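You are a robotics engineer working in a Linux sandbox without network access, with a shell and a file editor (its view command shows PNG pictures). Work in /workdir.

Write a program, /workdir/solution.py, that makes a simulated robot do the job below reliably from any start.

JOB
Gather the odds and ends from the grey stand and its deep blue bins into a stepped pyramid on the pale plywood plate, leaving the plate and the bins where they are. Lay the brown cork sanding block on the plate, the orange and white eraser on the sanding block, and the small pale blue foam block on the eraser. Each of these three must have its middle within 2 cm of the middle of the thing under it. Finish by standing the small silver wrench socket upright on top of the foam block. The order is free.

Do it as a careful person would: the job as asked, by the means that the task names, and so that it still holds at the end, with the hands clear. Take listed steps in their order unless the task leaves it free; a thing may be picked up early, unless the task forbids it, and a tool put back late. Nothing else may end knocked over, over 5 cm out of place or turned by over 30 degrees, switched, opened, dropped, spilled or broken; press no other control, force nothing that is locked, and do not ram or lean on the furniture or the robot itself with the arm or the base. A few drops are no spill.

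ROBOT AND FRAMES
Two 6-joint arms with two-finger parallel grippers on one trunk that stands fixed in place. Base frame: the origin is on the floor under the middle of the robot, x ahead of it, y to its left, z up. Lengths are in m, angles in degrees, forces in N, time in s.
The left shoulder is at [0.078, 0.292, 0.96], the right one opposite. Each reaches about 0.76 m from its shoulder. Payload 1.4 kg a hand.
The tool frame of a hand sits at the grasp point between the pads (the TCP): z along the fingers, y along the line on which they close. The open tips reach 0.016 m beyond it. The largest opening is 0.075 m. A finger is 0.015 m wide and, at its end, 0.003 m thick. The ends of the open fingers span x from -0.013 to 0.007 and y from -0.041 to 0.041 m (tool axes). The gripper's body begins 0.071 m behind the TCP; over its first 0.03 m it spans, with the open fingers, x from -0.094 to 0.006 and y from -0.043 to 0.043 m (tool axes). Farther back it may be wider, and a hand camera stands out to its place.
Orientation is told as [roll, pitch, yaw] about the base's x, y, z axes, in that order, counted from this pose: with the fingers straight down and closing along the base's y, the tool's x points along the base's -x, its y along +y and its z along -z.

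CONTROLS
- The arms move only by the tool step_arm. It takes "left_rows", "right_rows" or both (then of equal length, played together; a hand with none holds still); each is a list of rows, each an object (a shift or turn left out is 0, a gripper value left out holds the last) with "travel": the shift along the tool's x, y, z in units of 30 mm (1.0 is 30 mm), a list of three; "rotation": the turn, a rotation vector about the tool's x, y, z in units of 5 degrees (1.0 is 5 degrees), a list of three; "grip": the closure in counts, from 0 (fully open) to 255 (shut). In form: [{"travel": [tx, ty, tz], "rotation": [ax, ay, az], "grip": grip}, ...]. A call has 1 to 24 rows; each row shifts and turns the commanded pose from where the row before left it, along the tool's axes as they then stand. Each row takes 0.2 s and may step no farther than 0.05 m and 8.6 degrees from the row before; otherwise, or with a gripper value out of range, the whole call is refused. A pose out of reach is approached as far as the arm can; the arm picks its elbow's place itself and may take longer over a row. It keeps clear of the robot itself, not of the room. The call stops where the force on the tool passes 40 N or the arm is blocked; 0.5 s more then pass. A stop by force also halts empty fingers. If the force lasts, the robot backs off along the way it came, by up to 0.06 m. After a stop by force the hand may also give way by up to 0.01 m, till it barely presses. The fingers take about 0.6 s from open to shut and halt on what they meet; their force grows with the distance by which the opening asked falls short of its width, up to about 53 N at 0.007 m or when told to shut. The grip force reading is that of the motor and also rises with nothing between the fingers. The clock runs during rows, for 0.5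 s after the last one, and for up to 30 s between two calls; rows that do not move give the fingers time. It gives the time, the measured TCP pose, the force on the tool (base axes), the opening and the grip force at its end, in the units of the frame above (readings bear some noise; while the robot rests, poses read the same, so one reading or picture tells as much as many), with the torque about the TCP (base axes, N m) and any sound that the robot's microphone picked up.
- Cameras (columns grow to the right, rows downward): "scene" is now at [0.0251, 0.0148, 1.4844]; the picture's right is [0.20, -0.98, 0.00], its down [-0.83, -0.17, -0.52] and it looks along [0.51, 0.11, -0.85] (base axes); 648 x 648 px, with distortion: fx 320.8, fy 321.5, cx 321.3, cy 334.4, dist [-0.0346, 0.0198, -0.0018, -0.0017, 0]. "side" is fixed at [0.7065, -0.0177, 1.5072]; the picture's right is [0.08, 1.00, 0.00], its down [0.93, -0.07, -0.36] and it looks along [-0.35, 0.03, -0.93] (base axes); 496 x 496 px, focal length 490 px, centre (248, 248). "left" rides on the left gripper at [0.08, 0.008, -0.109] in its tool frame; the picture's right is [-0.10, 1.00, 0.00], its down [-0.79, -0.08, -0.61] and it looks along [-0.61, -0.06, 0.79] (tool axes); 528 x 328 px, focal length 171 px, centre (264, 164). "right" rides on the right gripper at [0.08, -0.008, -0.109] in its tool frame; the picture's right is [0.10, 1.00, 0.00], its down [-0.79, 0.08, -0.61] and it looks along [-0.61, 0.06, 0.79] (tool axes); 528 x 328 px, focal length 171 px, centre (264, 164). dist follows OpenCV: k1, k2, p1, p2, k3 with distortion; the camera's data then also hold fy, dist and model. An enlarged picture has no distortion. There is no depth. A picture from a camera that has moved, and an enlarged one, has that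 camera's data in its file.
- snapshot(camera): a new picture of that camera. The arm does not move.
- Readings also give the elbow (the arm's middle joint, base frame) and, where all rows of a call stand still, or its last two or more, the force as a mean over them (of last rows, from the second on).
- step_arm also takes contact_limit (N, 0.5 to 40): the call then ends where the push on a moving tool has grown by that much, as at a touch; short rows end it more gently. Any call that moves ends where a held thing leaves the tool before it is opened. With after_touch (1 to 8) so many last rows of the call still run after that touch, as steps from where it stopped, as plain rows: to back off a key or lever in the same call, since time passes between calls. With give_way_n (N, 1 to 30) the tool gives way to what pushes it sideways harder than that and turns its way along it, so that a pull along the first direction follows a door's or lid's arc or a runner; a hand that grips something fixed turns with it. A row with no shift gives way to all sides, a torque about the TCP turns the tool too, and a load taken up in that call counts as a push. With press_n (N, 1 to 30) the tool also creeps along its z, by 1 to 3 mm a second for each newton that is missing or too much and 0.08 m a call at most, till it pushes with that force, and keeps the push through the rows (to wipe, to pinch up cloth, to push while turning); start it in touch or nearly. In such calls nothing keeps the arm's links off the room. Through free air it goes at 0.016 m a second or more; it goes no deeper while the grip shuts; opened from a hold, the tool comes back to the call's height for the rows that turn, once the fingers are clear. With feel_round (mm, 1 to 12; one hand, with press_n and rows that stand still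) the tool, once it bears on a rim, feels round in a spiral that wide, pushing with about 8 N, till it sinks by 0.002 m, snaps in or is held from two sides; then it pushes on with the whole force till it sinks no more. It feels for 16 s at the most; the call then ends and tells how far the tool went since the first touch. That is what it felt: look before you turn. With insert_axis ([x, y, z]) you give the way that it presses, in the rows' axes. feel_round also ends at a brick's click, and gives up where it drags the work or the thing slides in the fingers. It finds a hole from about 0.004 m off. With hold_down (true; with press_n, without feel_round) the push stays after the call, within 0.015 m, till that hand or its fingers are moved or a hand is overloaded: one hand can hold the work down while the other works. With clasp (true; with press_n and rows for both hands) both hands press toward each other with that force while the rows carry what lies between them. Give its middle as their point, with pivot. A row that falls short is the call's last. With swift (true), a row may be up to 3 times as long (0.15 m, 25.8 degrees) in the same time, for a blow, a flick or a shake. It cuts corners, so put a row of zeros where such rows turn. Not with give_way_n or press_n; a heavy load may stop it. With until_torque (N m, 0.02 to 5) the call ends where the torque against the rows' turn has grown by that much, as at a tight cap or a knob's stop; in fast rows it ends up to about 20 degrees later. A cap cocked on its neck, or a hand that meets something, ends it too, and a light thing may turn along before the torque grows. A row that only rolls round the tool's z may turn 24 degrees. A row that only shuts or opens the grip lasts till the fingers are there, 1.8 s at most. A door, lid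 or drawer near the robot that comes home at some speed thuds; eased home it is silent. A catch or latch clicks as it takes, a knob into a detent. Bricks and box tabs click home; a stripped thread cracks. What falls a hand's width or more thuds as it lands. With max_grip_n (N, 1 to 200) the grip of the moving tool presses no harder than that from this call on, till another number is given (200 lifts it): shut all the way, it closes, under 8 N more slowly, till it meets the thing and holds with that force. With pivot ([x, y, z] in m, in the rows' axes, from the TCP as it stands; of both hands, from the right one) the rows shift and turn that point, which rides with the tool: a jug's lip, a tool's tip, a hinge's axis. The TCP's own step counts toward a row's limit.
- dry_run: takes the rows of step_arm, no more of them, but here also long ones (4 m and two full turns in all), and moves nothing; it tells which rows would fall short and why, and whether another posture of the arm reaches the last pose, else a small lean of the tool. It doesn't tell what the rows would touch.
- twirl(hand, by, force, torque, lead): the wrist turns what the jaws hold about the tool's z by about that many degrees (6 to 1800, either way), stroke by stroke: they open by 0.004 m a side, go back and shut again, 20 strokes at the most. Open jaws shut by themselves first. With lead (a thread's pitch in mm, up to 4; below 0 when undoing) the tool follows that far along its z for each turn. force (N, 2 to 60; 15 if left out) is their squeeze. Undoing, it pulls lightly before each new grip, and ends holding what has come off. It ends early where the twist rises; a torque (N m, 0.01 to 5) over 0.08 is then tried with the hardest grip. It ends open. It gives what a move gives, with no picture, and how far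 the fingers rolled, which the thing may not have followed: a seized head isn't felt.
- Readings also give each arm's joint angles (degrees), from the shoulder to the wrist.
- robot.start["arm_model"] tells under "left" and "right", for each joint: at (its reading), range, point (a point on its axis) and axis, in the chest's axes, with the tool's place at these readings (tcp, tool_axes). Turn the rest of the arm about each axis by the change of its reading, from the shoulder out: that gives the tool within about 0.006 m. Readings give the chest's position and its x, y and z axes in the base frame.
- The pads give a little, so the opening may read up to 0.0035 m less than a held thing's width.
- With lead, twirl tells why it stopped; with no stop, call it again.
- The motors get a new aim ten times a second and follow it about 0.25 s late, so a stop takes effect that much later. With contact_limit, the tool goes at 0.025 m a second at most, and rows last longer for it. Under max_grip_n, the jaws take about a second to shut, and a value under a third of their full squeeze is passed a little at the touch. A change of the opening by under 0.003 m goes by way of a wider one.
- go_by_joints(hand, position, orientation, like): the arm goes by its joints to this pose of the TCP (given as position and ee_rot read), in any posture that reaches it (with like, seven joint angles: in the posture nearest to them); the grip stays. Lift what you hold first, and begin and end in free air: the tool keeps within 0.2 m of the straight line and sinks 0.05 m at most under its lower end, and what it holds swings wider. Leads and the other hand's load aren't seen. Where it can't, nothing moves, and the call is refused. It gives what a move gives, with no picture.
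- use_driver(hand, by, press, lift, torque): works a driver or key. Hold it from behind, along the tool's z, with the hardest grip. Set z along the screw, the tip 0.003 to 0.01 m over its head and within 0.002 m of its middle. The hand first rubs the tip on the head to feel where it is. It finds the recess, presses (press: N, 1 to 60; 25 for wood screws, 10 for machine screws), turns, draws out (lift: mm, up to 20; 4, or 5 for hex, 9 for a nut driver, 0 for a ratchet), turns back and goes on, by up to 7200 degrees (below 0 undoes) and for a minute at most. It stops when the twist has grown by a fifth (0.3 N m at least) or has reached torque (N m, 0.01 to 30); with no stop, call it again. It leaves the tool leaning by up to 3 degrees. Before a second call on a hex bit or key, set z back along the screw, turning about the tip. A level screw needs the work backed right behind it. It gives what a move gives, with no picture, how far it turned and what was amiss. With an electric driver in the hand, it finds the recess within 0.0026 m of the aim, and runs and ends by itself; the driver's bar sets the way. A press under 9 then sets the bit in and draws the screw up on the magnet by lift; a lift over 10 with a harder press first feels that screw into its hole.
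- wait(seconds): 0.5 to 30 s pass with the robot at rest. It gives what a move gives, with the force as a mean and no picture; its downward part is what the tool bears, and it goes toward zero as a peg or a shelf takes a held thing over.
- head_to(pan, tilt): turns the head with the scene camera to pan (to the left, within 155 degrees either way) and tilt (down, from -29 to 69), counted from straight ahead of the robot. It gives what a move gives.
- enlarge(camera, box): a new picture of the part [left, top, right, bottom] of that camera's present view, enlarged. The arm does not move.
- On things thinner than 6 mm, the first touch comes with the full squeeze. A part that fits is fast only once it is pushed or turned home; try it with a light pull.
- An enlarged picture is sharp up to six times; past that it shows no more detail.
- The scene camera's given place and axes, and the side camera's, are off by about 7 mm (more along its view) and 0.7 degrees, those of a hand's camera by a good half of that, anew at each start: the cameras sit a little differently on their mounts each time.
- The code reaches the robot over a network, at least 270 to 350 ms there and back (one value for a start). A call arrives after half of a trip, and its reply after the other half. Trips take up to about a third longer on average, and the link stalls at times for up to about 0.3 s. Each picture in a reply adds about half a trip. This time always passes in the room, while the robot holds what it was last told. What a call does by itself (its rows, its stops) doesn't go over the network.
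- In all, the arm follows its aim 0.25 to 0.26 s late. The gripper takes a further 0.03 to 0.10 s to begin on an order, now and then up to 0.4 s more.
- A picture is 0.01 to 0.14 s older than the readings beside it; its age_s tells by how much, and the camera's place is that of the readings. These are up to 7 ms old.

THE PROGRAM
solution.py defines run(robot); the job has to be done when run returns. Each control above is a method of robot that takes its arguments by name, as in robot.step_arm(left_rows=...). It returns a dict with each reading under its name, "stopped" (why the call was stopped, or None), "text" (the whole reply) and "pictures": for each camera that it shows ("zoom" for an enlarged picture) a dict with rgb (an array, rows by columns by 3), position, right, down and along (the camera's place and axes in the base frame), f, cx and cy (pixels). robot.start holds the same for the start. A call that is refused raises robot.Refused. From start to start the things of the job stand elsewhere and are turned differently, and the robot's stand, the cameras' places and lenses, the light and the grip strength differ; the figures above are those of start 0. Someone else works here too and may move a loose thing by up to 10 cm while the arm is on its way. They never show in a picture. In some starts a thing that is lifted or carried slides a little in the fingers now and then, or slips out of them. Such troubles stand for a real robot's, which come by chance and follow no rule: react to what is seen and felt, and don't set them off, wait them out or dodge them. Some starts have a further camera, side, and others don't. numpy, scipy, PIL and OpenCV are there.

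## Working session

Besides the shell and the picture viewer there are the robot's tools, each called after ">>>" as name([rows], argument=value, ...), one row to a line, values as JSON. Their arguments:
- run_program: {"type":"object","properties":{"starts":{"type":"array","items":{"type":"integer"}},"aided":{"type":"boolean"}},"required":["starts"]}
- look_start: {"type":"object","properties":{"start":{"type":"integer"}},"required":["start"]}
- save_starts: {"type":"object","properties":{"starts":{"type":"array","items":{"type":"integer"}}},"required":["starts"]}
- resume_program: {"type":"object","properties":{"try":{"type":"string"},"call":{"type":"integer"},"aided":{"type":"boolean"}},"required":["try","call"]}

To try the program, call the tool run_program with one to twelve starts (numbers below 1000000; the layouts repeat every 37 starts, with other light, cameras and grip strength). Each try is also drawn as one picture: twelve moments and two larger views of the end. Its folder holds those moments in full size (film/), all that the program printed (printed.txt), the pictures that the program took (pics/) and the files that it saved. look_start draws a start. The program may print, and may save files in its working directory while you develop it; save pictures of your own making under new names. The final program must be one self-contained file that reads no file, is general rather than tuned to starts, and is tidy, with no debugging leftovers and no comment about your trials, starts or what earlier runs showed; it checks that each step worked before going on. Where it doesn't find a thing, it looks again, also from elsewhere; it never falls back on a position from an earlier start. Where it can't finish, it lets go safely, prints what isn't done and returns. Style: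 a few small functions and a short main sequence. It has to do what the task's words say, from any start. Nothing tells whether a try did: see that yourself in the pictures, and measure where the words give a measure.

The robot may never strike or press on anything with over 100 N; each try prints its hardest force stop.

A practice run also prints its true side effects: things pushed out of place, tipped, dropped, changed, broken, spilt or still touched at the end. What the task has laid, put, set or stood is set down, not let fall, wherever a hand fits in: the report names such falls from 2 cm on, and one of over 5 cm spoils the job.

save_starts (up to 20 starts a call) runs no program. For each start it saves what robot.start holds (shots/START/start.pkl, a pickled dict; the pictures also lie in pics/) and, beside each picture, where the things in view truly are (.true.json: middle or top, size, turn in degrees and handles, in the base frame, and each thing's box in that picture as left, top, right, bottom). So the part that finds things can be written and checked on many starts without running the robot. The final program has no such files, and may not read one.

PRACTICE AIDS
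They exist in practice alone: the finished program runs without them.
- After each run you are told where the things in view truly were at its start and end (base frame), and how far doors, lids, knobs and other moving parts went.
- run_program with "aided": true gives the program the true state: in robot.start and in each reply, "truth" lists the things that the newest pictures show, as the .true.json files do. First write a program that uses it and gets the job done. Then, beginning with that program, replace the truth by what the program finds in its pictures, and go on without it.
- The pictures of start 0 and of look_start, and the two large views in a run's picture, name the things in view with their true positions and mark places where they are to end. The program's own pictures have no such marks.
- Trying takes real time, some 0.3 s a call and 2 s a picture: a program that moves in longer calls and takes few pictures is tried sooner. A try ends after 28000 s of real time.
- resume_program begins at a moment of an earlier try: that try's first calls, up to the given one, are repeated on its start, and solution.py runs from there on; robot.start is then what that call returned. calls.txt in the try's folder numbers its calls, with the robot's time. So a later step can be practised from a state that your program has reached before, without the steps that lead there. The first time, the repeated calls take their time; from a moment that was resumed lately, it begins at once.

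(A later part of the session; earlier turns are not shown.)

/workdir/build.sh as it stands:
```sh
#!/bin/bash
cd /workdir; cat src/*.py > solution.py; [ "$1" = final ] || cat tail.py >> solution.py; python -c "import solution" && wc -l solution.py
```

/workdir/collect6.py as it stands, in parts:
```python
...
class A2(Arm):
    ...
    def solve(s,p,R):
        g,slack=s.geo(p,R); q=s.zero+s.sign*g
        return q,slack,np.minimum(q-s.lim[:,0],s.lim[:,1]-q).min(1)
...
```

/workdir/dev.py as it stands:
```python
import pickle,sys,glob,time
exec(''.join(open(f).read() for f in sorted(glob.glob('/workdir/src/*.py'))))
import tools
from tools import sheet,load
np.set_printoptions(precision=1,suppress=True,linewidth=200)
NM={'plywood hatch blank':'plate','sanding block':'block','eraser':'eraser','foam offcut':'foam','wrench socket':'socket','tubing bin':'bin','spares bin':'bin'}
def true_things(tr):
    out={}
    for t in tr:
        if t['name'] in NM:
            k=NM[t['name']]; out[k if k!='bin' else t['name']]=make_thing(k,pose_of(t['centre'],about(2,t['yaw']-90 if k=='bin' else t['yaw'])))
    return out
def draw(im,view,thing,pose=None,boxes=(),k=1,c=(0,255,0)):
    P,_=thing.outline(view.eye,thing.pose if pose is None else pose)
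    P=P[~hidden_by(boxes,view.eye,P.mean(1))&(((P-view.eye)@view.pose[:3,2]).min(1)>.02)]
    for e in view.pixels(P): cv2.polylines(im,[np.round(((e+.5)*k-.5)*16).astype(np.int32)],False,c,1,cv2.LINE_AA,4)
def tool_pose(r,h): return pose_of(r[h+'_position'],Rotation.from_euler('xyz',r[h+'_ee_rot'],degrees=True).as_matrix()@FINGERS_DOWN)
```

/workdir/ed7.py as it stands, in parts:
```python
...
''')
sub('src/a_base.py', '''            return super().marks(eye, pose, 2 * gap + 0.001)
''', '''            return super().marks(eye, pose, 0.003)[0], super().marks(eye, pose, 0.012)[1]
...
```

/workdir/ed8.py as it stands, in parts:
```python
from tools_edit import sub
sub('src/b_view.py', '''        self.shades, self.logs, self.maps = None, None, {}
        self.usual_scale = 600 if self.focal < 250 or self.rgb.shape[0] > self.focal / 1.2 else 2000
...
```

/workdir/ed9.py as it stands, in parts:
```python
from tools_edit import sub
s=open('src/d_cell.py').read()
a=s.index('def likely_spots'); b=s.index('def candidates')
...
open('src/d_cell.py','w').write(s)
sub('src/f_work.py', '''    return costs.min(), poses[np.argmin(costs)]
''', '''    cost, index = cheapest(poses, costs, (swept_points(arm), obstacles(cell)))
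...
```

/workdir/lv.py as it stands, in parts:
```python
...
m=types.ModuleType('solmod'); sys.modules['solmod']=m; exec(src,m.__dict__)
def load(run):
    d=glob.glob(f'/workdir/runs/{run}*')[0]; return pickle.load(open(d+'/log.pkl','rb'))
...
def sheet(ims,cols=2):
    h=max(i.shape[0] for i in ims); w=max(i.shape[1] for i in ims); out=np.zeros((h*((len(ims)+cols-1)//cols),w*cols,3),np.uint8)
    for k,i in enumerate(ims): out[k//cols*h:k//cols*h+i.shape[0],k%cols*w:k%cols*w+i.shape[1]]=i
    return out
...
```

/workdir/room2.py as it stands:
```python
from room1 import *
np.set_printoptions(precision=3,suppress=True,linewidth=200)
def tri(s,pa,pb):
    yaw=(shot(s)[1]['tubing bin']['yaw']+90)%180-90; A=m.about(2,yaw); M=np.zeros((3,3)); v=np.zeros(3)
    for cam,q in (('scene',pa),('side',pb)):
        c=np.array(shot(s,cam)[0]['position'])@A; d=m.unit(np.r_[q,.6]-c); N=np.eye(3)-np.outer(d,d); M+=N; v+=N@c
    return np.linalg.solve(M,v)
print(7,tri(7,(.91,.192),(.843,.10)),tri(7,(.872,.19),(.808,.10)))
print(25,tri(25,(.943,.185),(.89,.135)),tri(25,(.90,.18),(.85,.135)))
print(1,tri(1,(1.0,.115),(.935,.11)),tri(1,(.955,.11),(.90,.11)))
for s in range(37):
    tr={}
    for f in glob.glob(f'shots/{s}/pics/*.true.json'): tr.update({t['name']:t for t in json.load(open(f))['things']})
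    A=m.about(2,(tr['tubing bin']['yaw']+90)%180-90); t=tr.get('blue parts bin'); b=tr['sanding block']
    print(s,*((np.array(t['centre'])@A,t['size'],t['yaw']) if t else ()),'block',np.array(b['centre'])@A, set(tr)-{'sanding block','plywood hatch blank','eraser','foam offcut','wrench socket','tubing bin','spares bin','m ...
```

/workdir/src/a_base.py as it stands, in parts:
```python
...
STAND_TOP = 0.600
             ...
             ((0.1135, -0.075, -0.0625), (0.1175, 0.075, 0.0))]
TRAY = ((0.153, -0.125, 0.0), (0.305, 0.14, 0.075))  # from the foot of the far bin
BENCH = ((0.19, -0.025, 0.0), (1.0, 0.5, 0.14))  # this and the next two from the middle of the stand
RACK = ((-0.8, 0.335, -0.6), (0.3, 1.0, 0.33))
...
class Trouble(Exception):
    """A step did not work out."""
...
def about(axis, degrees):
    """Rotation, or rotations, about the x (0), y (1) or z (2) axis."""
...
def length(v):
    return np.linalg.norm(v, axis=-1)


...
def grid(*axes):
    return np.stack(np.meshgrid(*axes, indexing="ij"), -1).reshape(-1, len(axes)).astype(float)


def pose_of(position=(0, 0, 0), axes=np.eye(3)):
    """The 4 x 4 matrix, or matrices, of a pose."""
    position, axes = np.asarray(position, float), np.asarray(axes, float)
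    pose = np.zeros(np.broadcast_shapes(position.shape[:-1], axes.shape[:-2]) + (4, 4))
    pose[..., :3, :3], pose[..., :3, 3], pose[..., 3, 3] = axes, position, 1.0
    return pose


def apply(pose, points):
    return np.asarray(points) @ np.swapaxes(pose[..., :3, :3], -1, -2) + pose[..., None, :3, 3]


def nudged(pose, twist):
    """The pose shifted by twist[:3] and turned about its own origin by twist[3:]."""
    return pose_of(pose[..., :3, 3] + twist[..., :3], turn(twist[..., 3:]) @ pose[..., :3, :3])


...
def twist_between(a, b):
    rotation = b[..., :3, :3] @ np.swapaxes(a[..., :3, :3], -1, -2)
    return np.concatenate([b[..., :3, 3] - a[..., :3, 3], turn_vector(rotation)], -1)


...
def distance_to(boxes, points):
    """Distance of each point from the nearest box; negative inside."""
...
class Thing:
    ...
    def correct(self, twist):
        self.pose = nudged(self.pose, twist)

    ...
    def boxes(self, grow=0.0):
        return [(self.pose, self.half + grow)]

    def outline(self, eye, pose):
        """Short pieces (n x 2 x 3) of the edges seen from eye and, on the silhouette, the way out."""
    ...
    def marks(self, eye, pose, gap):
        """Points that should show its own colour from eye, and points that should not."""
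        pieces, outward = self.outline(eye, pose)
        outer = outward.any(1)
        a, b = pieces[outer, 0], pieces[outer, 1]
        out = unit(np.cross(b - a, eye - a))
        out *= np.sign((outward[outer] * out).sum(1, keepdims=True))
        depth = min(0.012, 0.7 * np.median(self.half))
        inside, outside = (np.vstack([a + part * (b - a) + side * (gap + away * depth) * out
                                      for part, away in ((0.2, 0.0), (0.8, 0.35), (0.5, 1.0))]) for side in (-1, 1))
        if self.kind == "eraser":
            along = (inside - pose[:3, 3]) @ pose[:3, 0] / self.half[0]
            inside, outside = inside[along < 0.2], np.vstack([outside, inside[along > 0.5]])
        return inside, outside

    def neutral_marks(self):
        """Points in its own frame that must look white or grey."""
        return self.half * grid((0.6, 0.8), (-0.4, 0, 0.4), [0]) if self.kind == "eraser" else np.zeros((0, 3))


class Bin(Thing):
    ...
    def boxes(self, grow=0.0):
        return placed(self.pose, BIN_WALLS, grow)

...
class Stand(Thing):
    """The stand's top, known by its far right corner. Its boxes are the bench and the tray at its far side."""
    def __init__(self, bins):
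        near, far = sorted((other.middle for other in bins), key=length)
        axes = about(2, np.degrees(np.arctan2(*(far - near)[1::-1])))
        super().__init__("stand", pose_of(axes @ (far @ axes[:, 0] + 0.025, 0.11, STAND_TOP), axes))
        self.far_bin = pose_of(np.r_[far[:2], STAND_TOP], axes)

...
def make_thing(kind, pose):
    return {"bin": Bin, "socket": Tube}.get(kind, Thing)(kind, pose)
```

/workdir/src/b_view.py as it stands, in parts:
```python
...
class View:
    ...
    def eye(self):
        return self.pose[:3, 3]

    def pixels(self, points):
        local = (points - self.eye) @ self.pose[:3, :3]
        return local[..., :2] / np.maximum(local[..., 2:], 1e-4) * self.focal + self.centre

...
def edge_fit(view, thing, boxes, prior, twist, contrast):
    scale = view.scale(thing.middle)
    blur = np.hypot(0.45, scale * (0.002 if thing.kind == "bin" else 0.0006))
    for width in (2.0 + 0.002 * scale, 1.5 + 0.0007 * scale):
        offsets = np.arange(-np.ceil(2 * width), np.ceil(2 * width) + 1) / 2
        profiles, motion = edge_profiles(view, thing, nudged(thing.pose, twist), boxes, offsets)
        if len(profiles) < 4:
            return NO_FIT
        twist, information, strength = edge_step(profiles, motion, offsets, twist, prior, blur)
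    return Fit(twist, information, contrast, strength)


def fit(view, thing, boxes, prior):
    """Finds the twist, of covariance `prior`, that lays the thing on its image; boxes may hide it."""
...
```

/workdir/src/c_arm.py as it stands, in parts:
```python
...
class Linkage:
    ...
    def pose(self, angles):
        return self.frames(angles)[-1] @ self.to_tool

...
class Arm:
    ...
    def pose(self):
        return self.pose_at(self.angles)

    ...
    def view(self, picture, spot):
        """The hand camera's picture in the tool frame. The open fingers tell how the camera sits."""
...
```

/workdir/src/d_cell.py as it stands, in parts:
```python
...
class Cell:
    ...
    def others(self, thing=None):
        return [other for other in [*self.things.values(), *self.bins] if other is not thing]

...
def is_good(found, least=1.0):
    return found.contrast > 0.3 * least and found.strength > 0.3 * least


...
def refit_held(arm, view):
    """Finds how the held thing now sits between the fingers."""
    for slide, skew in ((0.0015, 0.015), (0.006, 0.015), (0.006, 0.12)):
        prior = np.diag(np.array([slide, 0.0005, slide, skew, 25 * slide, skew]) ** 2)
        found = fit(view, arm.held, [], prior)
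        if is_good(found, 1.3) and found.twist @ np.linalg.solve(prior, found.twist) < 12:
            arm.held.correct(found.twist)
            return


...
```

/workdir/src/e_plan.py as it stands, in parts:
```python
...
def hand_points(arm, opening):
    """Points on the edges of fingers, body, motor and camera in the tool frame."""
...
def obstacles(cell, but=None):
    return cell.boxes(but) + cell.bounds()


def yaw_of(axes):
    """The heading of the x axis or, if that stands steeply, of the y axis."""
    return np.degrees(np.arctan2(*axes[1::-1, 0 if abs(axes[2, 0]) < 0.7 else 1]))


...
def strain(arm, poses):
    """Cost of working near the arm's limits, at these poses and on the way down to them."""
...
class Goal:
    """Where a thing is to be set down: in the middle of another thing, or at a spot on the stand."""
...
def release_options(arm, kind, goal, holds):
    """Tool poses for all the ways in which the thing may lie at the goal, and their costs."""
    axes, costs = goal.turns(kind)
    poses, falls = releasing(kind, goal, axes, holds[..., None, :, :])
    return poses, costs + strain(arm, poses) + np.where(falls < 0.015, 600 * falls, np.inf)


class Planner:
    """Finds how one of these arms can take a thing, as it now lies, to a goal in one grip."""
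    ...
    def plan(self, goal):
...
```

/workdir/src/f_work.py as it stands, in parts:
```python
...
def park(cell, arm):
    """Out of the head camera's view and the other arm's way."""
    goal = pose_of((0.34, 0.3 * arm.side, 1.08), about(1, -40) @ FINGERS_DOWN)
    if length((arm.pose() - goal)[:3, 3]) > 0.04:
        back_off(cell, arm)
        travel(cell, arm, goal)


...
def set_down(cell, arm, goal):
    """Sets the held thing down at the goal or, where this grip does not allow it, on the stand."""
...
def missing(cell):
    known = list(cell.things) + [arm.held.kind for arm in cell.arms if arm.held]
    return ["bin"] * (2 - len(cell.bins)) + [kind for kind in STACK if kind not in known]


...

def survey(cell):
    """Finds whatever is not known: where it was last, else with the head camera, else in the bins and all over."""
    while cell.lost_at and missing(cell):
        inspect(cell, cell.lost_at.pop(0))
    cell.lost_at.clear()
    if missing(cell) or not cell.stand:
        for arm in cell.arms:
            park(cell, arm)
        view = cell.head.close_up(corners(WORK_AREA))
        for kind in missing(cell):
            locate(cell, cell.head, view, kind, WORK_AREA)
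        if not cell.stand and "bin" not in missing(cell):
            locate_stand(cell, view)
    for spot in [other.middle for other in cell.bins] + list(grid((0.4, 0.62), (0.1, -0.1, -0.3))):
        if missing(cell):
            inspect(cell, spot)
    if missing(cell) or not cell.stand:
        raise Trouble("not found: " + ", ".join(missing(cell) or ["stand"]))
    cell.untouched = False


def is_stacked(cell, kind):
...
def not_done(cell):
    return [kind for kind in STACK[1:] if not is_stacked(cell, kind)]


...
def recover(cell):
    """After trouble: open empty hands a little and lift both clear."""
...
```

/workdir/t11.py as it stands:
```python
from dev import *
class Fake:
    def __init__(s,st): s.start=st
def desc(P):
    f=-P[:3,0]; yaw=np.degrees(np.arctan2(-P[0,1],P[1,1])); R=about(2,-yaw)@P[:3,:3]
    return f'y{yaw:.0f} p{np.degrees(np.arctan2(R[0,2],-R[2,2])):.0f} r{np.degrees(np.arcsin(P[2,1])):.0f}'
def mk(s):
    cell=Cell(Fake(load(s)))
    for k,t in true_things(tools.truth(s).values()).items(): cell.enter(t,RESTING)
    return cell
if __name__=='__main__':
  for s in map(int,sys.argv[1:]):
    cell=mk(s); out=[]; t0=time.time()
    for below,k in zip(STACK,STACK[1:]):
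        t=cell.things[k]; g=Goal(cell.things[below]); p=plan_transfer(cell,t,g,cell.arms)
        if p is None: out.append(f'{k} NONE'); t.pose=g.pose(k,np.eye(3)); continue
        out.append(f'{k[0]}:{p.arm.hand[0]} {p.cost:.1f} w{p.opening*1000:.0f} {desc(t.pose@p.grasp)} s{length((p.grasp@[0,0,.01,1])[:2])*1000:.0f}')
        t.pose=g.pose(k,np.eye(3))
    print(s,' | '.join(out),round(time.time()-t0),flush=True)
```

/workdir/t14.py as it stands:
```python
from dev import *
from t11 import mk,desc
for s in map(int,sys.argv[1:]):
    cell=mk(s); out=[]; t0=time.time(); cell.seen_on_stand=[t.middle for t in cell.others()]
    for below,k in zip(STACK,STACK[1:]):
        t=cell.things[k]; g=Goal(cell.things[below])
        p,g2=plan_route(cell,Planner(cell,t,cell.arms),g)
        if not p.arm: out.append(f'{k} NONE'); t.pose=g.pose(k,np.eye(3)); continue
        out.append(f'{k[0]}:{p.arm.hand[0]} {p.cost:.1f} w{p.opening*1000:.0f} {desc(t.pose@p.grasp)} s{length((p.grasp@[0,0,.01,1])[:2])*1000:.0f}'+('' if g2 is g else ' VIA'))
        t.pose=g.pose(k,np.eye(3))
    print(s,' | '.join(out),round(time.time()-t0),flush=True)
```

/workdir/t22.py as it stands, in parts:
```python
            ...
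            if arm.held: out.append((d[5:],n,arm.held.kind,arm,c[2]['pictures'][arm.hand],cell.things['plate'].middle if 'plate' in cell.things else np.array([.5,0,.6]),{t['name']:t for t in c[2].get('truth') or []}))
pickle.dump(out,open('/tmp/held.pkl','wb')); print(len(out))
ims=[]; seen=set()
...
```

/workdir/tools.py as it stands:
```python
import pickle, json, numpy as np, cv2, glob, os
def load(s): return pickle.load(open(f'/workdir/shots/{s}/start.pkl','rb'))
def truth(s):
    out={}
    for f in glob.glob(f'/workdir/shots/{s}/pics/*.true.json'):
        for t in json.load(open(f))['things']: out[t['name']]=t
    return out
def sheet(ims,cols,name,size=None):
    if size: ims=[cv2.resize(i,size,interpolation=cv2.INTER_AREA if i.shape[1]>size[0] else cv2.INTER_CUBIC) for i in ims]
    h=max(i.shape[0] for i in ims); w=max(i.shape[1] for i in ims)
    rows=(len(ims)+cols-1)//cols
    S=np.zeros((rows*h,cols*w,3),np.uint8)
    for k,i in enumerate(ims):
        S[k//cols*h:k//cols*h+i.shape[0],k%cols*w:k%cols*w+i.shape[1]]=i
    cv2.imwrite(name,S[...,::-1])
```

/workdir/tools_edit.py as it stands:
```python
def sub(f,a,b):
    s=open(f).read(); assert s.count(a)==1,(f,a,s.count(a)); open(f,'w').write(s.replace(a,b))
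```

View /tmp/lv.png

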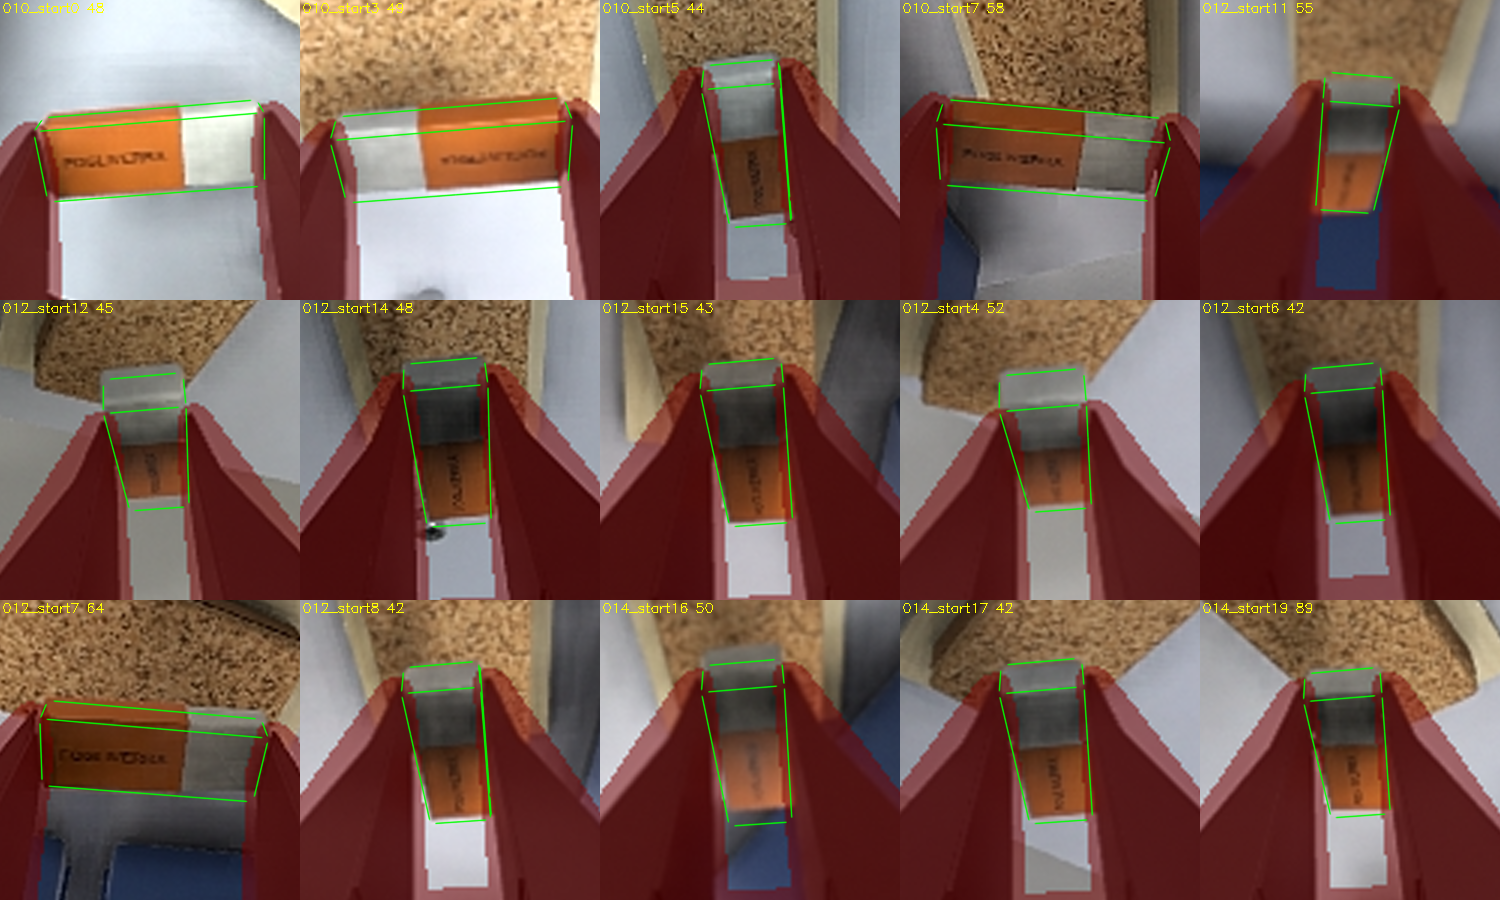

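```bash
cd /workdir; python - <<'E'
from tools_edit import sub
A='src/a_base.py'
sub(A,'''        inside, outside = (np.vstack([a + part * (b - a) + side * (gap + away * depth) * out
                                      for part, away in ((0.2, 0.0), (0.8, 0.35), (0.5, 1.0))]) for side in (-1, 1))
        if self.kind == "eraser":
            along = (inside - pose[:3, 3]) @ pose[:3, 0] / self.half[0]
            inside, outside = inside[along < 0.2], np.vstack([outside, inside[along > 0.5]])
        return inside, outside

    def neutral_marks(self):
        """Points in its own frame that must look white or grey."""
        return self.half * grid((0.6, 0.8), (-0.4, 0, 0.4), [0]) if self.kind == "eraser" else np.zeros((0, 3))
''','''        return [np.vstack([a + part * (b - a) + side * (gap + away * depth) * out
                           for part, away in ((0.2, 0.0), (0.8, 0.35), (0.5, 1.0))]) for side in (-1, 1)]

    def neutral_marks(self):
        """Points in its own frame that must look white or grey."""
        return np.zeros((0, 3))


class Eraser(Thing):
    """White at its +x end, with an orange sleeve round the rest."""

    def edges(self, eye):
        yield from super().edges(eye)
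        for face, across in (np.eye(3)[[1, 2]], np.eye(3)[[2, 1]]):
            if abs(eye @ face) - self.half @ face > 0.2 * length(eye):
                middle = self.half * (np.sign(eye @ face) * face + (0.29, 0, 0))
                yield middle - 0.7 * self.half * across, middle + 0.7 * self.half * across, np.zeros(3)

    def marks(self, eye, pose, gap):
        inside, outside = super().marks(eye, pose, gap)
        along = (inside - pose[:3, 3]) @ pose[:3, 0] / self.half[0]
        return inside[along < 0.2], np.vstack([outside, inside[along > 0.5]])

    def neutral_marks(self):
        return self.half * grid((0.6, 0.8), (-0.4, 0, 0.4), [0])
''')
sub(A,'{"bin": Bin, "socket": Tube}','{"bin": Bin, "eraser": Eraser, "socket": Tube}')
sub('src/b_view.py','if len(profiles) < 4:','if len(profiles) < 3:')
E
cat > t23.py <<'E'
# refit of held things with simulated slides
import sys,pickle
from lv import *
np.set_printoptions(precision=1,suppress=True,linewidth=200)
out=pickle.load(open('/tmp/held.pkl','rb')); rng=np.random.default_rng(1); ims=[]; seen=set()
for kind in sys.argv[1:]:
  res=[]; n0=0; ok=0
  for d,n,k,arm,p,spot,tr in out:
    if k!=kind: continue
    p={**p,'rgb':cv2.imdecode(p['rgb'],1)}; v=arm.view(p,spot); P=arm.held.pose.copy(); arm.held=m.make_thing(k,P.copy())
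    m.refit_held(arm,v); Q=arm.held.pose.copy(); n0+=1; ok+=not np.allclose(P,Q)
    if kind==sys.argv[1] and d not in seen and len(ims)<15:
        seen.add(d); im=p['rgb'][...,::-1].copy(); K=3; im=cv2.resize(im,None,fx=K,fy=K,interpolation=cv2.INTER_CUBIC)
        for e in v.pixels(arm.held.outline(v.eye,Q)[0]): cv2.polylines(im,[np.int32(((e+.5)*K-.5)*16)],False,(0,0,255) if np.allclose(P,Q) else (0,255,0),1,cv2.LINE_AA,4)
        c=np.int32(v.pixels(arm.held.middle)*K); im=im[c[1]-150:c[1]+150,c[0]-150:c[0]+150]; cv2.putText(im,f'{d} {n}',(2,12),0,.45,(0,255,255)); ims.append(im)
    e=m.twist_between(P,Q); row=[e[0]*1000,e[2]*1000,np.degrees(e[4])]
    for _ in range(2):
        a=rng.uniform(0,6.28); arm.held.pose=m.nudged(Q,np.r_[.007*np.cos(a),0,.004*np.sin(a),0,rng.choice([-1,1])*.15,0]); m.refit_held(arm,v)
        e=m.twist_between(Q,arm.held.pose); res.append(row+[abs(e[0])*1000,abs(e[2])*1000,abs(np.degrees(e[4]))])
  res=np.array(res); print(kind,'fitted',ok,'of',n0,'change median',np.median(res[:,:3],0),'abs p90',np.percentile(abs(res[:,:3]),90,0),'max',abs(res[:,:3]).max(0),'| slide left median',np.median(res[:,3:],0),'p90',np.percentile(res[:,3:],90,0),'max',res[:,3:].max(0))
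cv2.imwrite('/tmp/lv.png',sheet(ims,5)); print('ok')
E
python t23.py eraser foam socket block
```

```text
eraser fitted 43 of 43 change median [0.6 0.8 1. ] abs p90 [2.5 1.7 2.2] max [4.9 2.5 9.5] | slide left median [3.  2.8 8.4] p90 [ 5.9  3.9 10.6] max [ 7.1  7.5 32.6]
foam fitted 42 of 42 change median [-0.1 -0.   0.3] abs p90 [2.5 1.5 1.4] max [8.2 7.4 8.9] | slide left median [1.8 2.3 6.2] p90 [3.5 4.1 9.7] max [ 4.7  8.5 18.7]
socket fitted 35 of 35 change median [0.2 0.  0.5] abs p90 [1.9 0.7 1.9] max [2.8 2.  2.5] | slide left median [2.1 1.9 5.2] p90 [ 4.4  4.3 10.8] max [ 5.9  5.5 18.4]
block fitted 108 of 108 change median [-0.  0.  0.] abs p90 [2.  1.8 1.3] max [6.  3.8 5.8] | slide left median [1.7 1.5 3.4] p90 [7.7 4.8 8.9] max [11.4 10.5 16.4]
ok
```

View /tmp/lv.png

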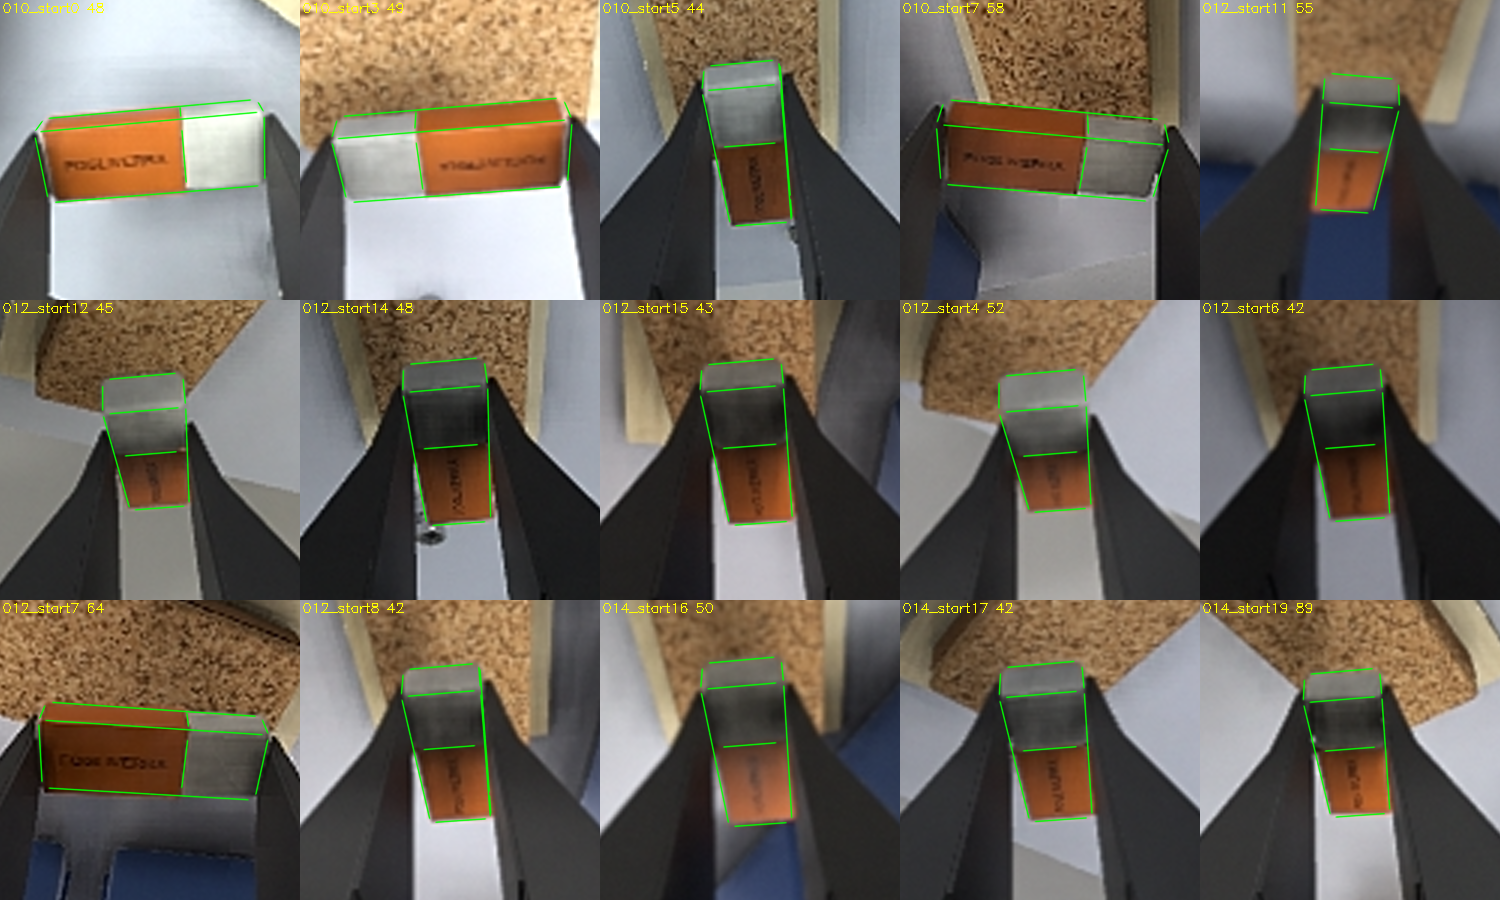

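```bash
cd /workdir; cp src/d_cell.py /tmp/d_keep.py; for K in 0.03 0.06; do cp /tmp/d_keep.py src/d_cell.py; python - <<E
from tools_edit import sub
sub('src/d_cell.py','''    for slide, skew in ((0.0015, 0.015), (0.006, 0.015), (0.006, 0.12)):
        prior = np.diag(np.array([slide, 0.0005, slide, skew, 25 * slide, skew]) ** 2)
        found = fit(view, arm.held, [], prior)
        if is_good(found, 1.3) and found.twist @ np.linalg.solve(prior, found.twist) < 12:
            arm.held.correct(found.twist)
            return
''','''    best, twist = 0.0, np.zeros(6)
    for slide, skew, cost in ((0.0015, 0.015, 0.0), (0.006, 0.015, $K), (0.006, 0.12, 0.15)):
        prior = np.diag(np.array([slide, 0.0005, slide, skew, 25 * slide, skew]) ** 2)
        found = fit(view, arm.held, [], prior)
        if is_good(found, 1.3) and found.twist @ np.linalg.solve(prior, found.twist) < 12 and found.strength - cost > best:
            best, twist = found.strength - cost, found.twist
    arm.held.correct(twist)
''')
E
echo K=$K; python t23.py eraser foam socket block; done
```

```text
K=0.03
eraser fitted 43 of 43 change median [0.6 0.8 1.1] abs p90 [2.5 1.7 2.4] max [4.9 2.5 9.5] | slide left median [2.  2.3 5.3] p90 [ 6.   4.3 11.5] max [ 7.1  7.9 32.6]
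foam fitted 42 of 42 change median [-0.1 -0.   0.2] abs p90 [2.8 2.4 1.4] max [8.2 7.8 8.9] | slide left median [0.8 1.2 1.7] p90 [ 3.1  3.8 10. ] max [10.2 12.6 18.7]
socket fitted 35 of 35 change median [0.2 0.  0.5] abs p90 [2.7 1.6 2.1] max [ 5.3  4.2 11.1] | slide left median [1.7 1.8 4.5] p90 [ 4.4  4.2 12.6] max [ 7.5  6.5 17.2]
block fitted 108 of 108 change median [-0.  0. -0.] abs p90 [2.3 2.1 1.2] max [ 6.6 11.   5.8] | slide left median [0.8 0.9 0.4] p90 [8.  6.4 8.6] max [11.4 10.5 16.4]
ok
K=0.06
eraser fitted 43 of 43 change median [0.6 0.8 1.1] abs p90 [2.5 1.7 2.3] max [4.9 2.5 9.5] | slide left median [2.  2.4 5.1] p90 [ 5.9  4.3 11.8] max [ 7.1  7.9 32.6]
foam fitted 42 of 42 change median [-0.1 -0.   0.2] abs p90 [2.8 2.4 1.4] max [8.2 7.8 8.9] | slide left median [0.9 1.3 1.9] p90 [ 3.1  3.7 10. ] max [10.2 12.6 18.7]
socket fitted 35 of 35 change median [0.2 0.1 0.5] abs p90 [2.3 1.5 2. ] max [ 5.3  4.2 11.1] | slide left median [1.8 1.9 4.8] p90 [ 4.4  4.2 12.6] max [ 7.5  6.5 17.2]
block fitted 108 of 108 change median [-0.  0. -0.] abs p90 [2.3 2.1 1.2] max [ 6.6 11.   5.8] | slide left median [0.8 0.9 0.4] p90 [8.2 5.  8.9] max [11.4 10.5 16.4]
ok
```

```bash
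cd /workdir; cp /tmp/d_keep.py src/d_cell.py; python - <<'E'
from tools_edit import sub
F='src/f_work.py'
sub(F,'''    if missing(cell) or not cell.stand:
        raise Trouble("not found: " + ", ".join(missing(cell) or ["stand"]))
    cell.untouched = False
''','''    cell.untouched = False
    return bool(cell.stand) and not missing(cell)
''')
sub(F,'''    for arm in cell.arms:
        try:
            if arm.held:
                set_down(cell, arm, None)
            park(cell, arm)
        except (Trouble, cell.robot.Refused) as trouble:
            print(trouble)
''','''    for arm in cell.arms * 3:
        try:
            if arm.held:
                set_down(cell, arm, None)
            park(cell, arm)
        except (Trouble, cell.robot.Refused) as trouble:
            print(trouble)
            recover(cell)
''')
sub(F,'''            survey(cell)
            if not_done(cell):''','''            if not any(survey(cell) for _ in range(3)):
                print("Not found:", ", ".join(missing(cell)))
                break
            if not_done(cell):''')
sub('t11.py','''    return cell
''','''    cell.stand=Stand(cell.bins); tr=tools.truth(s); A=cell.stand.pose[:3,:3]; sh=tr.get('maroon dust sheet')
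    off=(np.array(sh['own_corners'][0])@A)[:2]-(.621,.532) if sh else np.array([0,.05])
    off=np.round(off/.05)*.05
    cell.stand.pose[:3,3]=A@np.r_[off+(.582,.115),.6]; cell.untouched=False
    return cell
''')
sub('t14.py','''; cell.seen_on_stand=[t.middle for t in cell.others()]''','')
E
(python t14.py $(seq 0 18) > o1.txt 2>&1 &) ; python t14.py $(seq 19 36) > o2.txt 2>&1; sleep 20; cat o1.txt o2.txt
```

```text
0 b:r 1.2 w75 y-0 p44 r3 s11 | e:r 1.0 w52 y-0 p12 r6 s24 | f:l 2.0 w65 y-90 p32 r0 s3 | s:r 0.0 w48 y-0 p4 r0 s4 3
1 b:r 1.2 w75 y-0 p40 r3 s11 | e:l 0.7 w52 y-0 p8 r0 s24 | f:l 1.6 w49 y-86 p20 r6 s3 | s:r 0.4 w48 y-0 p16 r0 s3 5
2 b:r 0.9 w75 y-0 p40 r0 s11 | e:l 1.1 w52 y-0 p16 r0 s24 | f:l 1.5 w49 y-86 p24 r3 s3 | s:r 0.2 w48 y-60 p4 r0 s4 3
3 b:l 0.9 w75 y-0 p40 r0 s0 | e:l 0.6 w52 y-0 p8 r0 s24 | f:l 0.4 w65 y90 p-8 r0 s4 | s:r 0.0 w48 y0 p0 r0 s4 2
4 b:l 2.0 w75 y-0 p52 r0 s20 | e:l 2.4 w75 y-90 p28 r0 s4 | f:l 1.0 w65 y-90 p28 r0 s3 | s:r 0.0 w48 y0 p4 r0 s4 5
5 b:l 1.3 w75 y-0 p36 r-3 s1 | e:l 0.7 w52 y-0 p8 r0 s24 | f:l 0.3 w65 y90 p-4 r0 s4 | s:r 0.0 w48 y0 p4 r0 s4 2
6 b:r 0.2 w75 y-0 p12 r0 s3 | e:l 0.5 w52 y-0 p8 r0 s24 | f:l 0.5 w65 y90 p0 r0 s4 | s:r 0.0 w48 y0 p0 r0 s4 2
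7 b:r 0.3 w75 y-45 p0 r0 s4 | e:r 0.8 w52 y-45 p8 r0 s24 | f:r 2.7 w49 y45 p12 r-3 s10 | s:r 0.1 w48 y-45 p0 r0 s4 9
8 b:r 1.2 w75 y-0 p44 r3 s11 | e:l 0.5 w52 y-0 p8 r0 s24 | f:l 0.4 w65 y90 p-4 r0 s4 | s:r 0.6 w48 y0 p20 r0 s3 3
9 b:l 1.6 w75 y-0 p48 r0 s10 | e:l 0.7 w52 y-0 p8 r0 s24 | f:l 1.5 w49 y-86 p12 r6 s3 | s:l 0.6 w48 y75 p-4 r-6 s4 7
10 b:l 1.0 w75 y-0 p36 r0 s1 | e:l 0.7 w52 y-0 p8 r0 s24 | f:l 1.5 w49 y90 p8 r-6 s4 | s:r 0.9 w48 y0 p20 r0 s3 6
11 b:r 5.4 w75 y8 p45 r12 s22 | e:l 2.3 w75 y-90 p32 r0 s5 | f:l 2.3 w49 y-86 p28 r6 s3 | s:r 0.1 w48 y-15 p4 r0 s4 9
12 b:l 1.5 w75 y-0 p48 r0 s1 | e:l 2.2 w75 y-90 p28 r0 s4 | f:l 0.7 w65 y-90 p32 r0 s3 | s:r 0.2 w48 y0 p-4 r0 s4 5
13 b:r 1.3 w75 y-0 p20 r0 s14 | e:l 0.5 w52 y-0 p8 r0 s24 | f:l 0.4 w65 y90 p0 r0 s4 | s:l 0.1 w48 y-0 p4 r0 s4 3
14 b:r 1.3 w75 y-0 p40 r0 s22 | e:l 0.5 w52 y-0 p8 r0 s24 | f:l 0.5 w65 y-90 p12 r0 s3 | s:r 0.1 w48 y-15 p4 r0 s4 4
15 b:r 1.1 w75 y-0 p16 r3 s19 | e:l 0.5 w52 y-0 p8 r0 s24 | f:l 0.5 w65 y90 p-4 r0 s4 | s:r 0.0 w48 y0 p0 r0 s4 4
16 b:l 0.7 w75 y-0 p20 r0 s14 | e:l 0.8 w52 y-0 p8 r0 s24 | f:l 0.4 w65 y90 p-4 r0 s4 | s:r 0.0 w48 y0 p0 r0 s4 4
17 b:r 4.2 w75 y4 p52 r3 s42 | e:l 0.9 w52 y-0 p12 r0 s24 | f:l 0.4 w65 y-90 p20 r0 s3 | s:r 1.0 w48 y15 p24 r0 s2 6
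18 b:r 1.5 w75 y-0 p44 r0 s11 | e:l 0.6 w52 y-0 p8 r0 s24 | f:l 0.4 w65 y90 p0 r0 s4 | s:r 0.0 w48 y-0 p0 r0 s4 4
19 b:r 1.8 w75 y-0 p48 r3 s21 | e:l 1.0 w52 y-0 p12 r0 s24 | f:l 0.5 w65 y-90 p16 r0 s3 | s:r 0.3 w48 y-0 p-4 r0 s4 2
20 b:l 6.5 w75 y16 p52 r3 s42 | e:l 0.7 w52 y-0 p8 r0 s24 | f:l 0.5 w65 y-90 p20 r0 s3 | s:r 0.0 w48 y0 p4 r0 s4 6
21 b:r 0.3 w75 y-0 p24 r0 s2 | e:l 0.5 w52 y-0 p8 r0 s24 | f:l 0.5 w65 y90 p0 r0 s4 | s:r 0.0 w48 y0 p0 r0 s4 2
22 b:r 1.3 w75 y-0 p40 r3 s11 | e:l 0.6 w52 y-0 p8 r0 s24 | f:l 0.3 w65 y90 p-4 r0 s4 | s:r 0.0 w48 y0 p0 r0 s4 2
23 b:r 1.0 w75 y-0 p40 r3 s11 | e:l 0.5 w52 y-0 p8 r0 s24 | f:l 0.5 w65 y-90 p12 r0 s3 | s:r 0.1 w48 y-0 p8 r0 s3 2
24 b:l 4.3 w75 y8 p41 r12 s12 | e:l 0.6 w52 y-0 p8 r0 s24 | f:l 0.5 w65 y90 p-4 r0 s4 | s:r 0.4 w48 y0 p16 r0 s3 6
25 b:r 1.2 w75 y-45 p36 r0 s12 | e:r 0.8 w52 y-45 p8 r0 s24 | f:r 3.2 w55 y-41 p16 r3 s15 | s:r 0.0 w48 y-0 p0 r0 s4 9
26 b:r 1.1 w75 y-0 p40 r0 s11 | e:l 1.2 w52 y-0 p16 r0 s24 | f:l 0.5 w65 y-90 p24 r0 s3 | s:r 0.1 w48 y0 p4 r0 s4 3
27 b:r 1.7 w75 y-0 p48 r3 s21 | e:l 3.0 w75 y-90 p32 r0 s5 | f:l 1.4 w65 y-90 p32 r0 s3 | s:r 0.0 w48 y-0 p4 r0 s4 6
28 b:r 2.1 w75 y-0 p48 r3 s21 | e:l 0.6 w52 y-0 p8 r0 s24 | f:l 0.4 w65 y-90 p12 r0 s3 | s:r 0.7 w48 y-0 p20 r0 s3 4
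29 b:r 0.4 w75 y-0 p12 r0 s14 | e:l 0.6 w52 y-0 p8 r0 s24 | f:l 0.5 w65 y-90 p12 r0 s3 | s:r 0.0 w48 y0 p0 r0 s4 3
30 b:l 2.2 w75 y-0 p48 r0 s21 | e:l 0.7 w52 y-0 p8 r0 s24 | f:l 0.3 w65 y90 p0 r0 s4 | s:r 0.7 w48 y-0 p20 r0 s3 4
31 b:l 1.1 w75 y-0 p40 r-3 s11 | e:l 0.6 w52 y-0 p8 r0 s24 | f:l 0.4 w65 y90 p-4 r0 s4 | s:r 0.9 w48 y-0 p24 r0 s2 4
32 b:r 0.5 w75 y-0 p24 r3 s2 | e:r 0.6 w52 y-0 p8 r0 s24 | f:l 0.7 w65 y-90 p24 r0 s3 | s:r 0.2 w48 y0 p12 r0 s3 2
33 b:r 0.2 w75 y-0 p16 r0 s3 | e:l 0.6 w52 y-0 p8 r0 s24 | f:l 0.5 w65 y90 p-8 r0 s4 | s:r 0.0 w48 y0 p0 r0 s4 3
34 b:l 1.4 w75 y-0 p44 r-3 s11 | e:l 0.6 w52 y-0 p8 r0 s24 | f:l 0.5 w65 y90 p0 r0 s4 | s:l 0.0 w48 y-0 p4 r0 s4 3
35 b:r 3.8 w75 y8 p49 r12 s2 | e:l 0.5 w52 y-0 p8 r0 s24 | f:l 0.5 w65 y-90 p12 r0 s3 | s:r 0.0 w48 y-0 p0 r0 s4 7
36 b:r 3.2 w75 y4 p48 r6 s43 | e:l 0.5 w52 y-0 p8 r0 s24 | f:l 1.0 w49 y90 p-4 r-3 s4 | s:r 0.4 w48 y-90 p0 r3 s4 6
```

```bash
cd /workdir; cat > t24.py <<'E'
from dev import *
from t11 import mk,desc
np.set_printoptions(precision=3)
for s in map(int,sys.argv[1:]):
    cell=mk(s); t=cell.things['block']; g=Goal(cell.things['plate']); A=cell.stand.pose[:3,:3]
    p=Planner(cell,t,cell.arms).plan(g)
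    names=[f'{o.kind}{i}' for o in [*cell.others(),cell.stand] if o is not t for i,_ in enumerate(o.boxes())]+['below','trunk','rack','wall']
    rel,c=release_options(p.arm,'block',g,p.grasp); P=t.pose@p.grasp
    def near(P):
        pts=np.float32(apply(P,hand_points(p.arm,p.opening))); d=[(round(float(distance_to([b],pts).min())*1000),n) for b,n in zip(obstacles(cell,t),names)]; return sorted(d)[:3]
    R=p.release@p.grasp
    print(s,'block',t.middle,'plate',g.support.middle,round(yaw_of(g.support.pose)),'farbin',cell.stand.far_bin[:2,3],'stand',cell.stand.middle[:2],f'{p.cost:.1f}',p.arm.hand,desc(P),near(P),'strain',strain(p.arm,P[None]),'| rel',desc(R),near(R),strain(p.arm,R[None]))
E
python t24.py 11 17 20 24 35 36 28 30 4
```

```text
11 block [ 0.674 -0.02   0.615] plate [ 0.471 -0.115  0.606] -86 farbin [0.607 0.152] stand [0.632 0.115] 5.4 right y8 p45 r12 [(5, 'below'), (9, 'bin2'), (10, 'bin3')] strain [0.036] | rel y102 p45 r12 [(5, 'plate0'), (17, 'below'), (41, 'socket0')] [0.232]
17 block [0.698 0.001 0.615] plate [ 0.509 -0.016  0.606] -82 farbin [0.57 0.2 ] stand [0.632 0.115] 4.2 right y4 p52 r3 [(11, 'below'), (12, 'plate0'), (24, 'bin0')] strain [0.089] | rel y102 p52 r3 [(11, 'plate0'), (23, 'below'), (34, 'socket0')] [0.233]
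20 block [0.702 0.077 0.615] plate [ 0.409 -0.107  0.606] 103 farbin [0.507 0.247] stand [0.532 0.115] 6.5 left y16 p52 r3 [(2, 'stand1'), (6, 'below'), (10, 'bin0')] strain [0.303] | rel y-61 p52 r3 [(6, 'plate0'), (18, 'below'), (1000, 'bin0')] [0.152]
24 block [0.667 0.155 0.615] plate [0.402 0.112 0.606] 155 farbin [0.557 0.328] stand [0.582 0.115] 4.3 left y8 p41 r12 [(5, 'below'), (10, 'bin2'), (11, 'bin0')] strain [0.051] | rel y-2 p41 r12 [(5, 'plate0'), (17, 'below'), (1000, 'bin0')] [0.032]
35 block [ 0.671 -0.023  0.615] plate [ 0.413 -0.082  0.606] 163 farbin [0.519 0.15 ] stand [0.582 0.065] 3.8 right y8 p49 r12 [(5, 'below'), (5, 'stand1'), (13, 'bin0')] strain [0.28] | rel y-9 p49 r12 [(5, 'plate0'), (17, 'below'), (1000, 'bin0')] [0.039]
36 block [0.686 0.007 0.615] plate [ 0.433 -0.001  0.606] 180 farbin [0.589 0.2  ] stand [0.582 0.115] 3.2 right y4 p48 r6 [(4, 'below'), (16, 'plate0'), (20, 'bin2')] strain [0.043] | rel y4 p48 r6 [(4, 'plate0'), (16, 'below'), (29, 'bin1')] [0.077]
28 block [ 0.685 -0.042  0.615] plate [0.476 0.067 0.606] -29 farbin [0.557 0.276] stand [0.582 0.115] 2.1 right y-0 p48 r3 [(7, 'below'), (33, 'plate0'), (1000, 'bin0')] strain [0.095] | rel y1 p48 r3 [(7, 'plate0'), (19, 'below'), (31, 'bin2')] [0.007]
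30 block [0.679 0.043 0.615] plate [0.487 0.057 0.606] -67 farbin [0.557 0.29 ] stand [0.582 0.115] 2.2 left y-0 p48 r0 [(9, 'below'), (18, 'plate0'), (1000, 'bin0')] strain [0.007] | rel y-22 p48 r0 [(9, 'plate0'), (19, 'bin1'), (19, 'bin2')] [0.055]
4 block [0.696 0.052 0.615] plate [ 0.496 -0.086  0.606] 108 farbin [0.507 0.254] stand [0.532 0.115] 2.0 left y-0 p52 r0 [(9, 'below'), (24, 'stand1'), (31, 'bin0')] strain [0.095] | rel y-72 p52 r0 [(9, 'plate0'), (21, 'below'), (35, 'bin2')] [0.176]
```

```bash
cd /workdir; python - <<'E'
from tools_edit import sub
A='src/a_base.py'
sub(A,'''TRAY = ((0.153, -0.125, 0.0), (0.305, 0.14, 0.075))  # from the foot of the far bin
''','''TRAY = ((0.172, -0.161, 0.0), (0.28, 0.083, 0.075))  # from the foot of the far bin, turned by 11 degrees
''')
sub(A,'''self.far_bin = pose_of(np.r_[far[:2], STAND_TOP], axes)''','''self.far_bin = pose_of(np.r_[far[:2], STAND_TOP], about(2, 11) @ axes)''')
import numpy as np
c,s=np.cos(np.radians(11)),np.sin(np.radians(11)); print(.229*c+.005*s,-.229*s+.005*c)
E
python t24.py 20 35 4; python room2.py | sed -n 4,40p | awk '{print $1,$2,$3,$4,$5,$6,$7,$8,$9}' | head -40
```

```text
0.22574666998639778 -0.03878712402399044
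20 block [0.702 0.077 0.615] plate [ 0.409 -0.107  0.606] 103 farbin [0.507 0.247] stand [0.532 0.115] 1.9 left y-0 p48 r-3 [(7, 'below'), (15, 'stand1'), (18, 'bin0')] strain [0.107] | rel y-77 p48 r-3 [(7, 'plate0'), (19, 'below'), (72, 'socket0')] [0.187]
35 block [ 0.671 -0.023  0.615] plate [ 0.413 -0.082  0.606] 163 farbin [0.519 0.15 ] stand [0.582 0.065] 3.3 right y4 p56 r6 [(9, 'below'), (13, 'bin0'), (13, 'bin2')] strain [0.442] | rel y-13 p56 r6 [(9, 'plate0'), (21, 'below'), (1000, 'bin0')] [0.037]
4 block [0.696 0.052 0.615] plate [ 0.496 -0.086  0.606] 108 farbin [0.507 0.254] stand [0.532 0.115] 2.0 left y-0 p52 r0 [(9, 'below'), (31, 'bin0'), (31, 'bin2')] strain [0.095] | rel y-72 p52 r0 [(9, 'plate0'), (21, 'below'), (35, 'bin2')] [0.176]
0 block [ 0.672 -0.068 0.615] set()  
1 block [ 0.639 -0.024 0.615] set()  
2 block [ 0.672 -0.116 0.615] set()  
3 block [0.618 0.018 0.615] set()   
4 [0.736 0.259 0.637] [0.105, 0.24, 0.075] -169.0 block
5 [0.786 0.261 0.637] [0.105, 0.24, 0.075] -169.0 block
6 [0.786 0.216 0.637] [0.105, 0.24, 0.075] -169.0 block
7 block [0.692 0.024 0.615] set()   
8 [0.786 0.263 0.637] [0.105, 0.24, 0.075] -169.0 block
9 block [0.687 0.093 0.615] set()   
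10 block [0.609 0.027 0.615] set()   
11 block [ 0.674 -0.02 0.615] set()  
12 [0.786 0.25 0.637] [0.105, 0.24, 0.075] -169.0 block
13 block [ 0.561 -0.043 0.615] set()  
14 block [ 0.672 -0.074 0.615] set()  
15 [0.755 0.155 0.637] [0.105, 0.24, 0.075] -169.0 block
16 [0.736 0.28 0.637] [0.105, 0.24, 0.075] -169.0 block
17 block [0.698 0.001 0.615] set()   
18 block [ 0.672 -0.076 0.615] set()  
19 [0.786 0.289 0.637] [0.105, 0.24, 0.075] -169.0 block
20 block [0.702 0.077 0.615] set()   
21 block [ 0.612 -0.142 0.615] set()  
22 [0.736 0.241 0.637] [0.105, 0.24, 0.075] -169.0 block
23 block [ 0.627 -0.003 0.615] set()  
24 [0.786 0.334 0.637] [0.105, 0.24, 0.075] -169.0 block
25 block [0.734 0.117 0.615] set()   
26 block [ 0.69 -0.153 0.615] set()  
27 block [ 0.673 -0.025 0.615] set()  
28 block [ 0.685 -0.042 0.615] set()  
29 [0.745 0.155 0.637] [0.105, 0.24, 0.075] -169.0 block
30 block [0.679 0.043 0.615] set()   
31 [0.786 0.275 0.637] [0.105, 0.24, 0.075] -169.0 block
32 block [ 0.614 -0.124 0.615] set()  
33 [0.736 0.16 0.637] [0.105, 0.24, 0.075] -169.0 block
34 [0.736 0.243 0.637] [0.105, 0.24, 0.075] -169.0 block
35 block [ 0.671 -0.023 0.615] set()  
36 block [0.686 0.007 0.615] set()   
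```

```bash
cd /workdir; ./build.sh
```

```text
1847 solution.py
```

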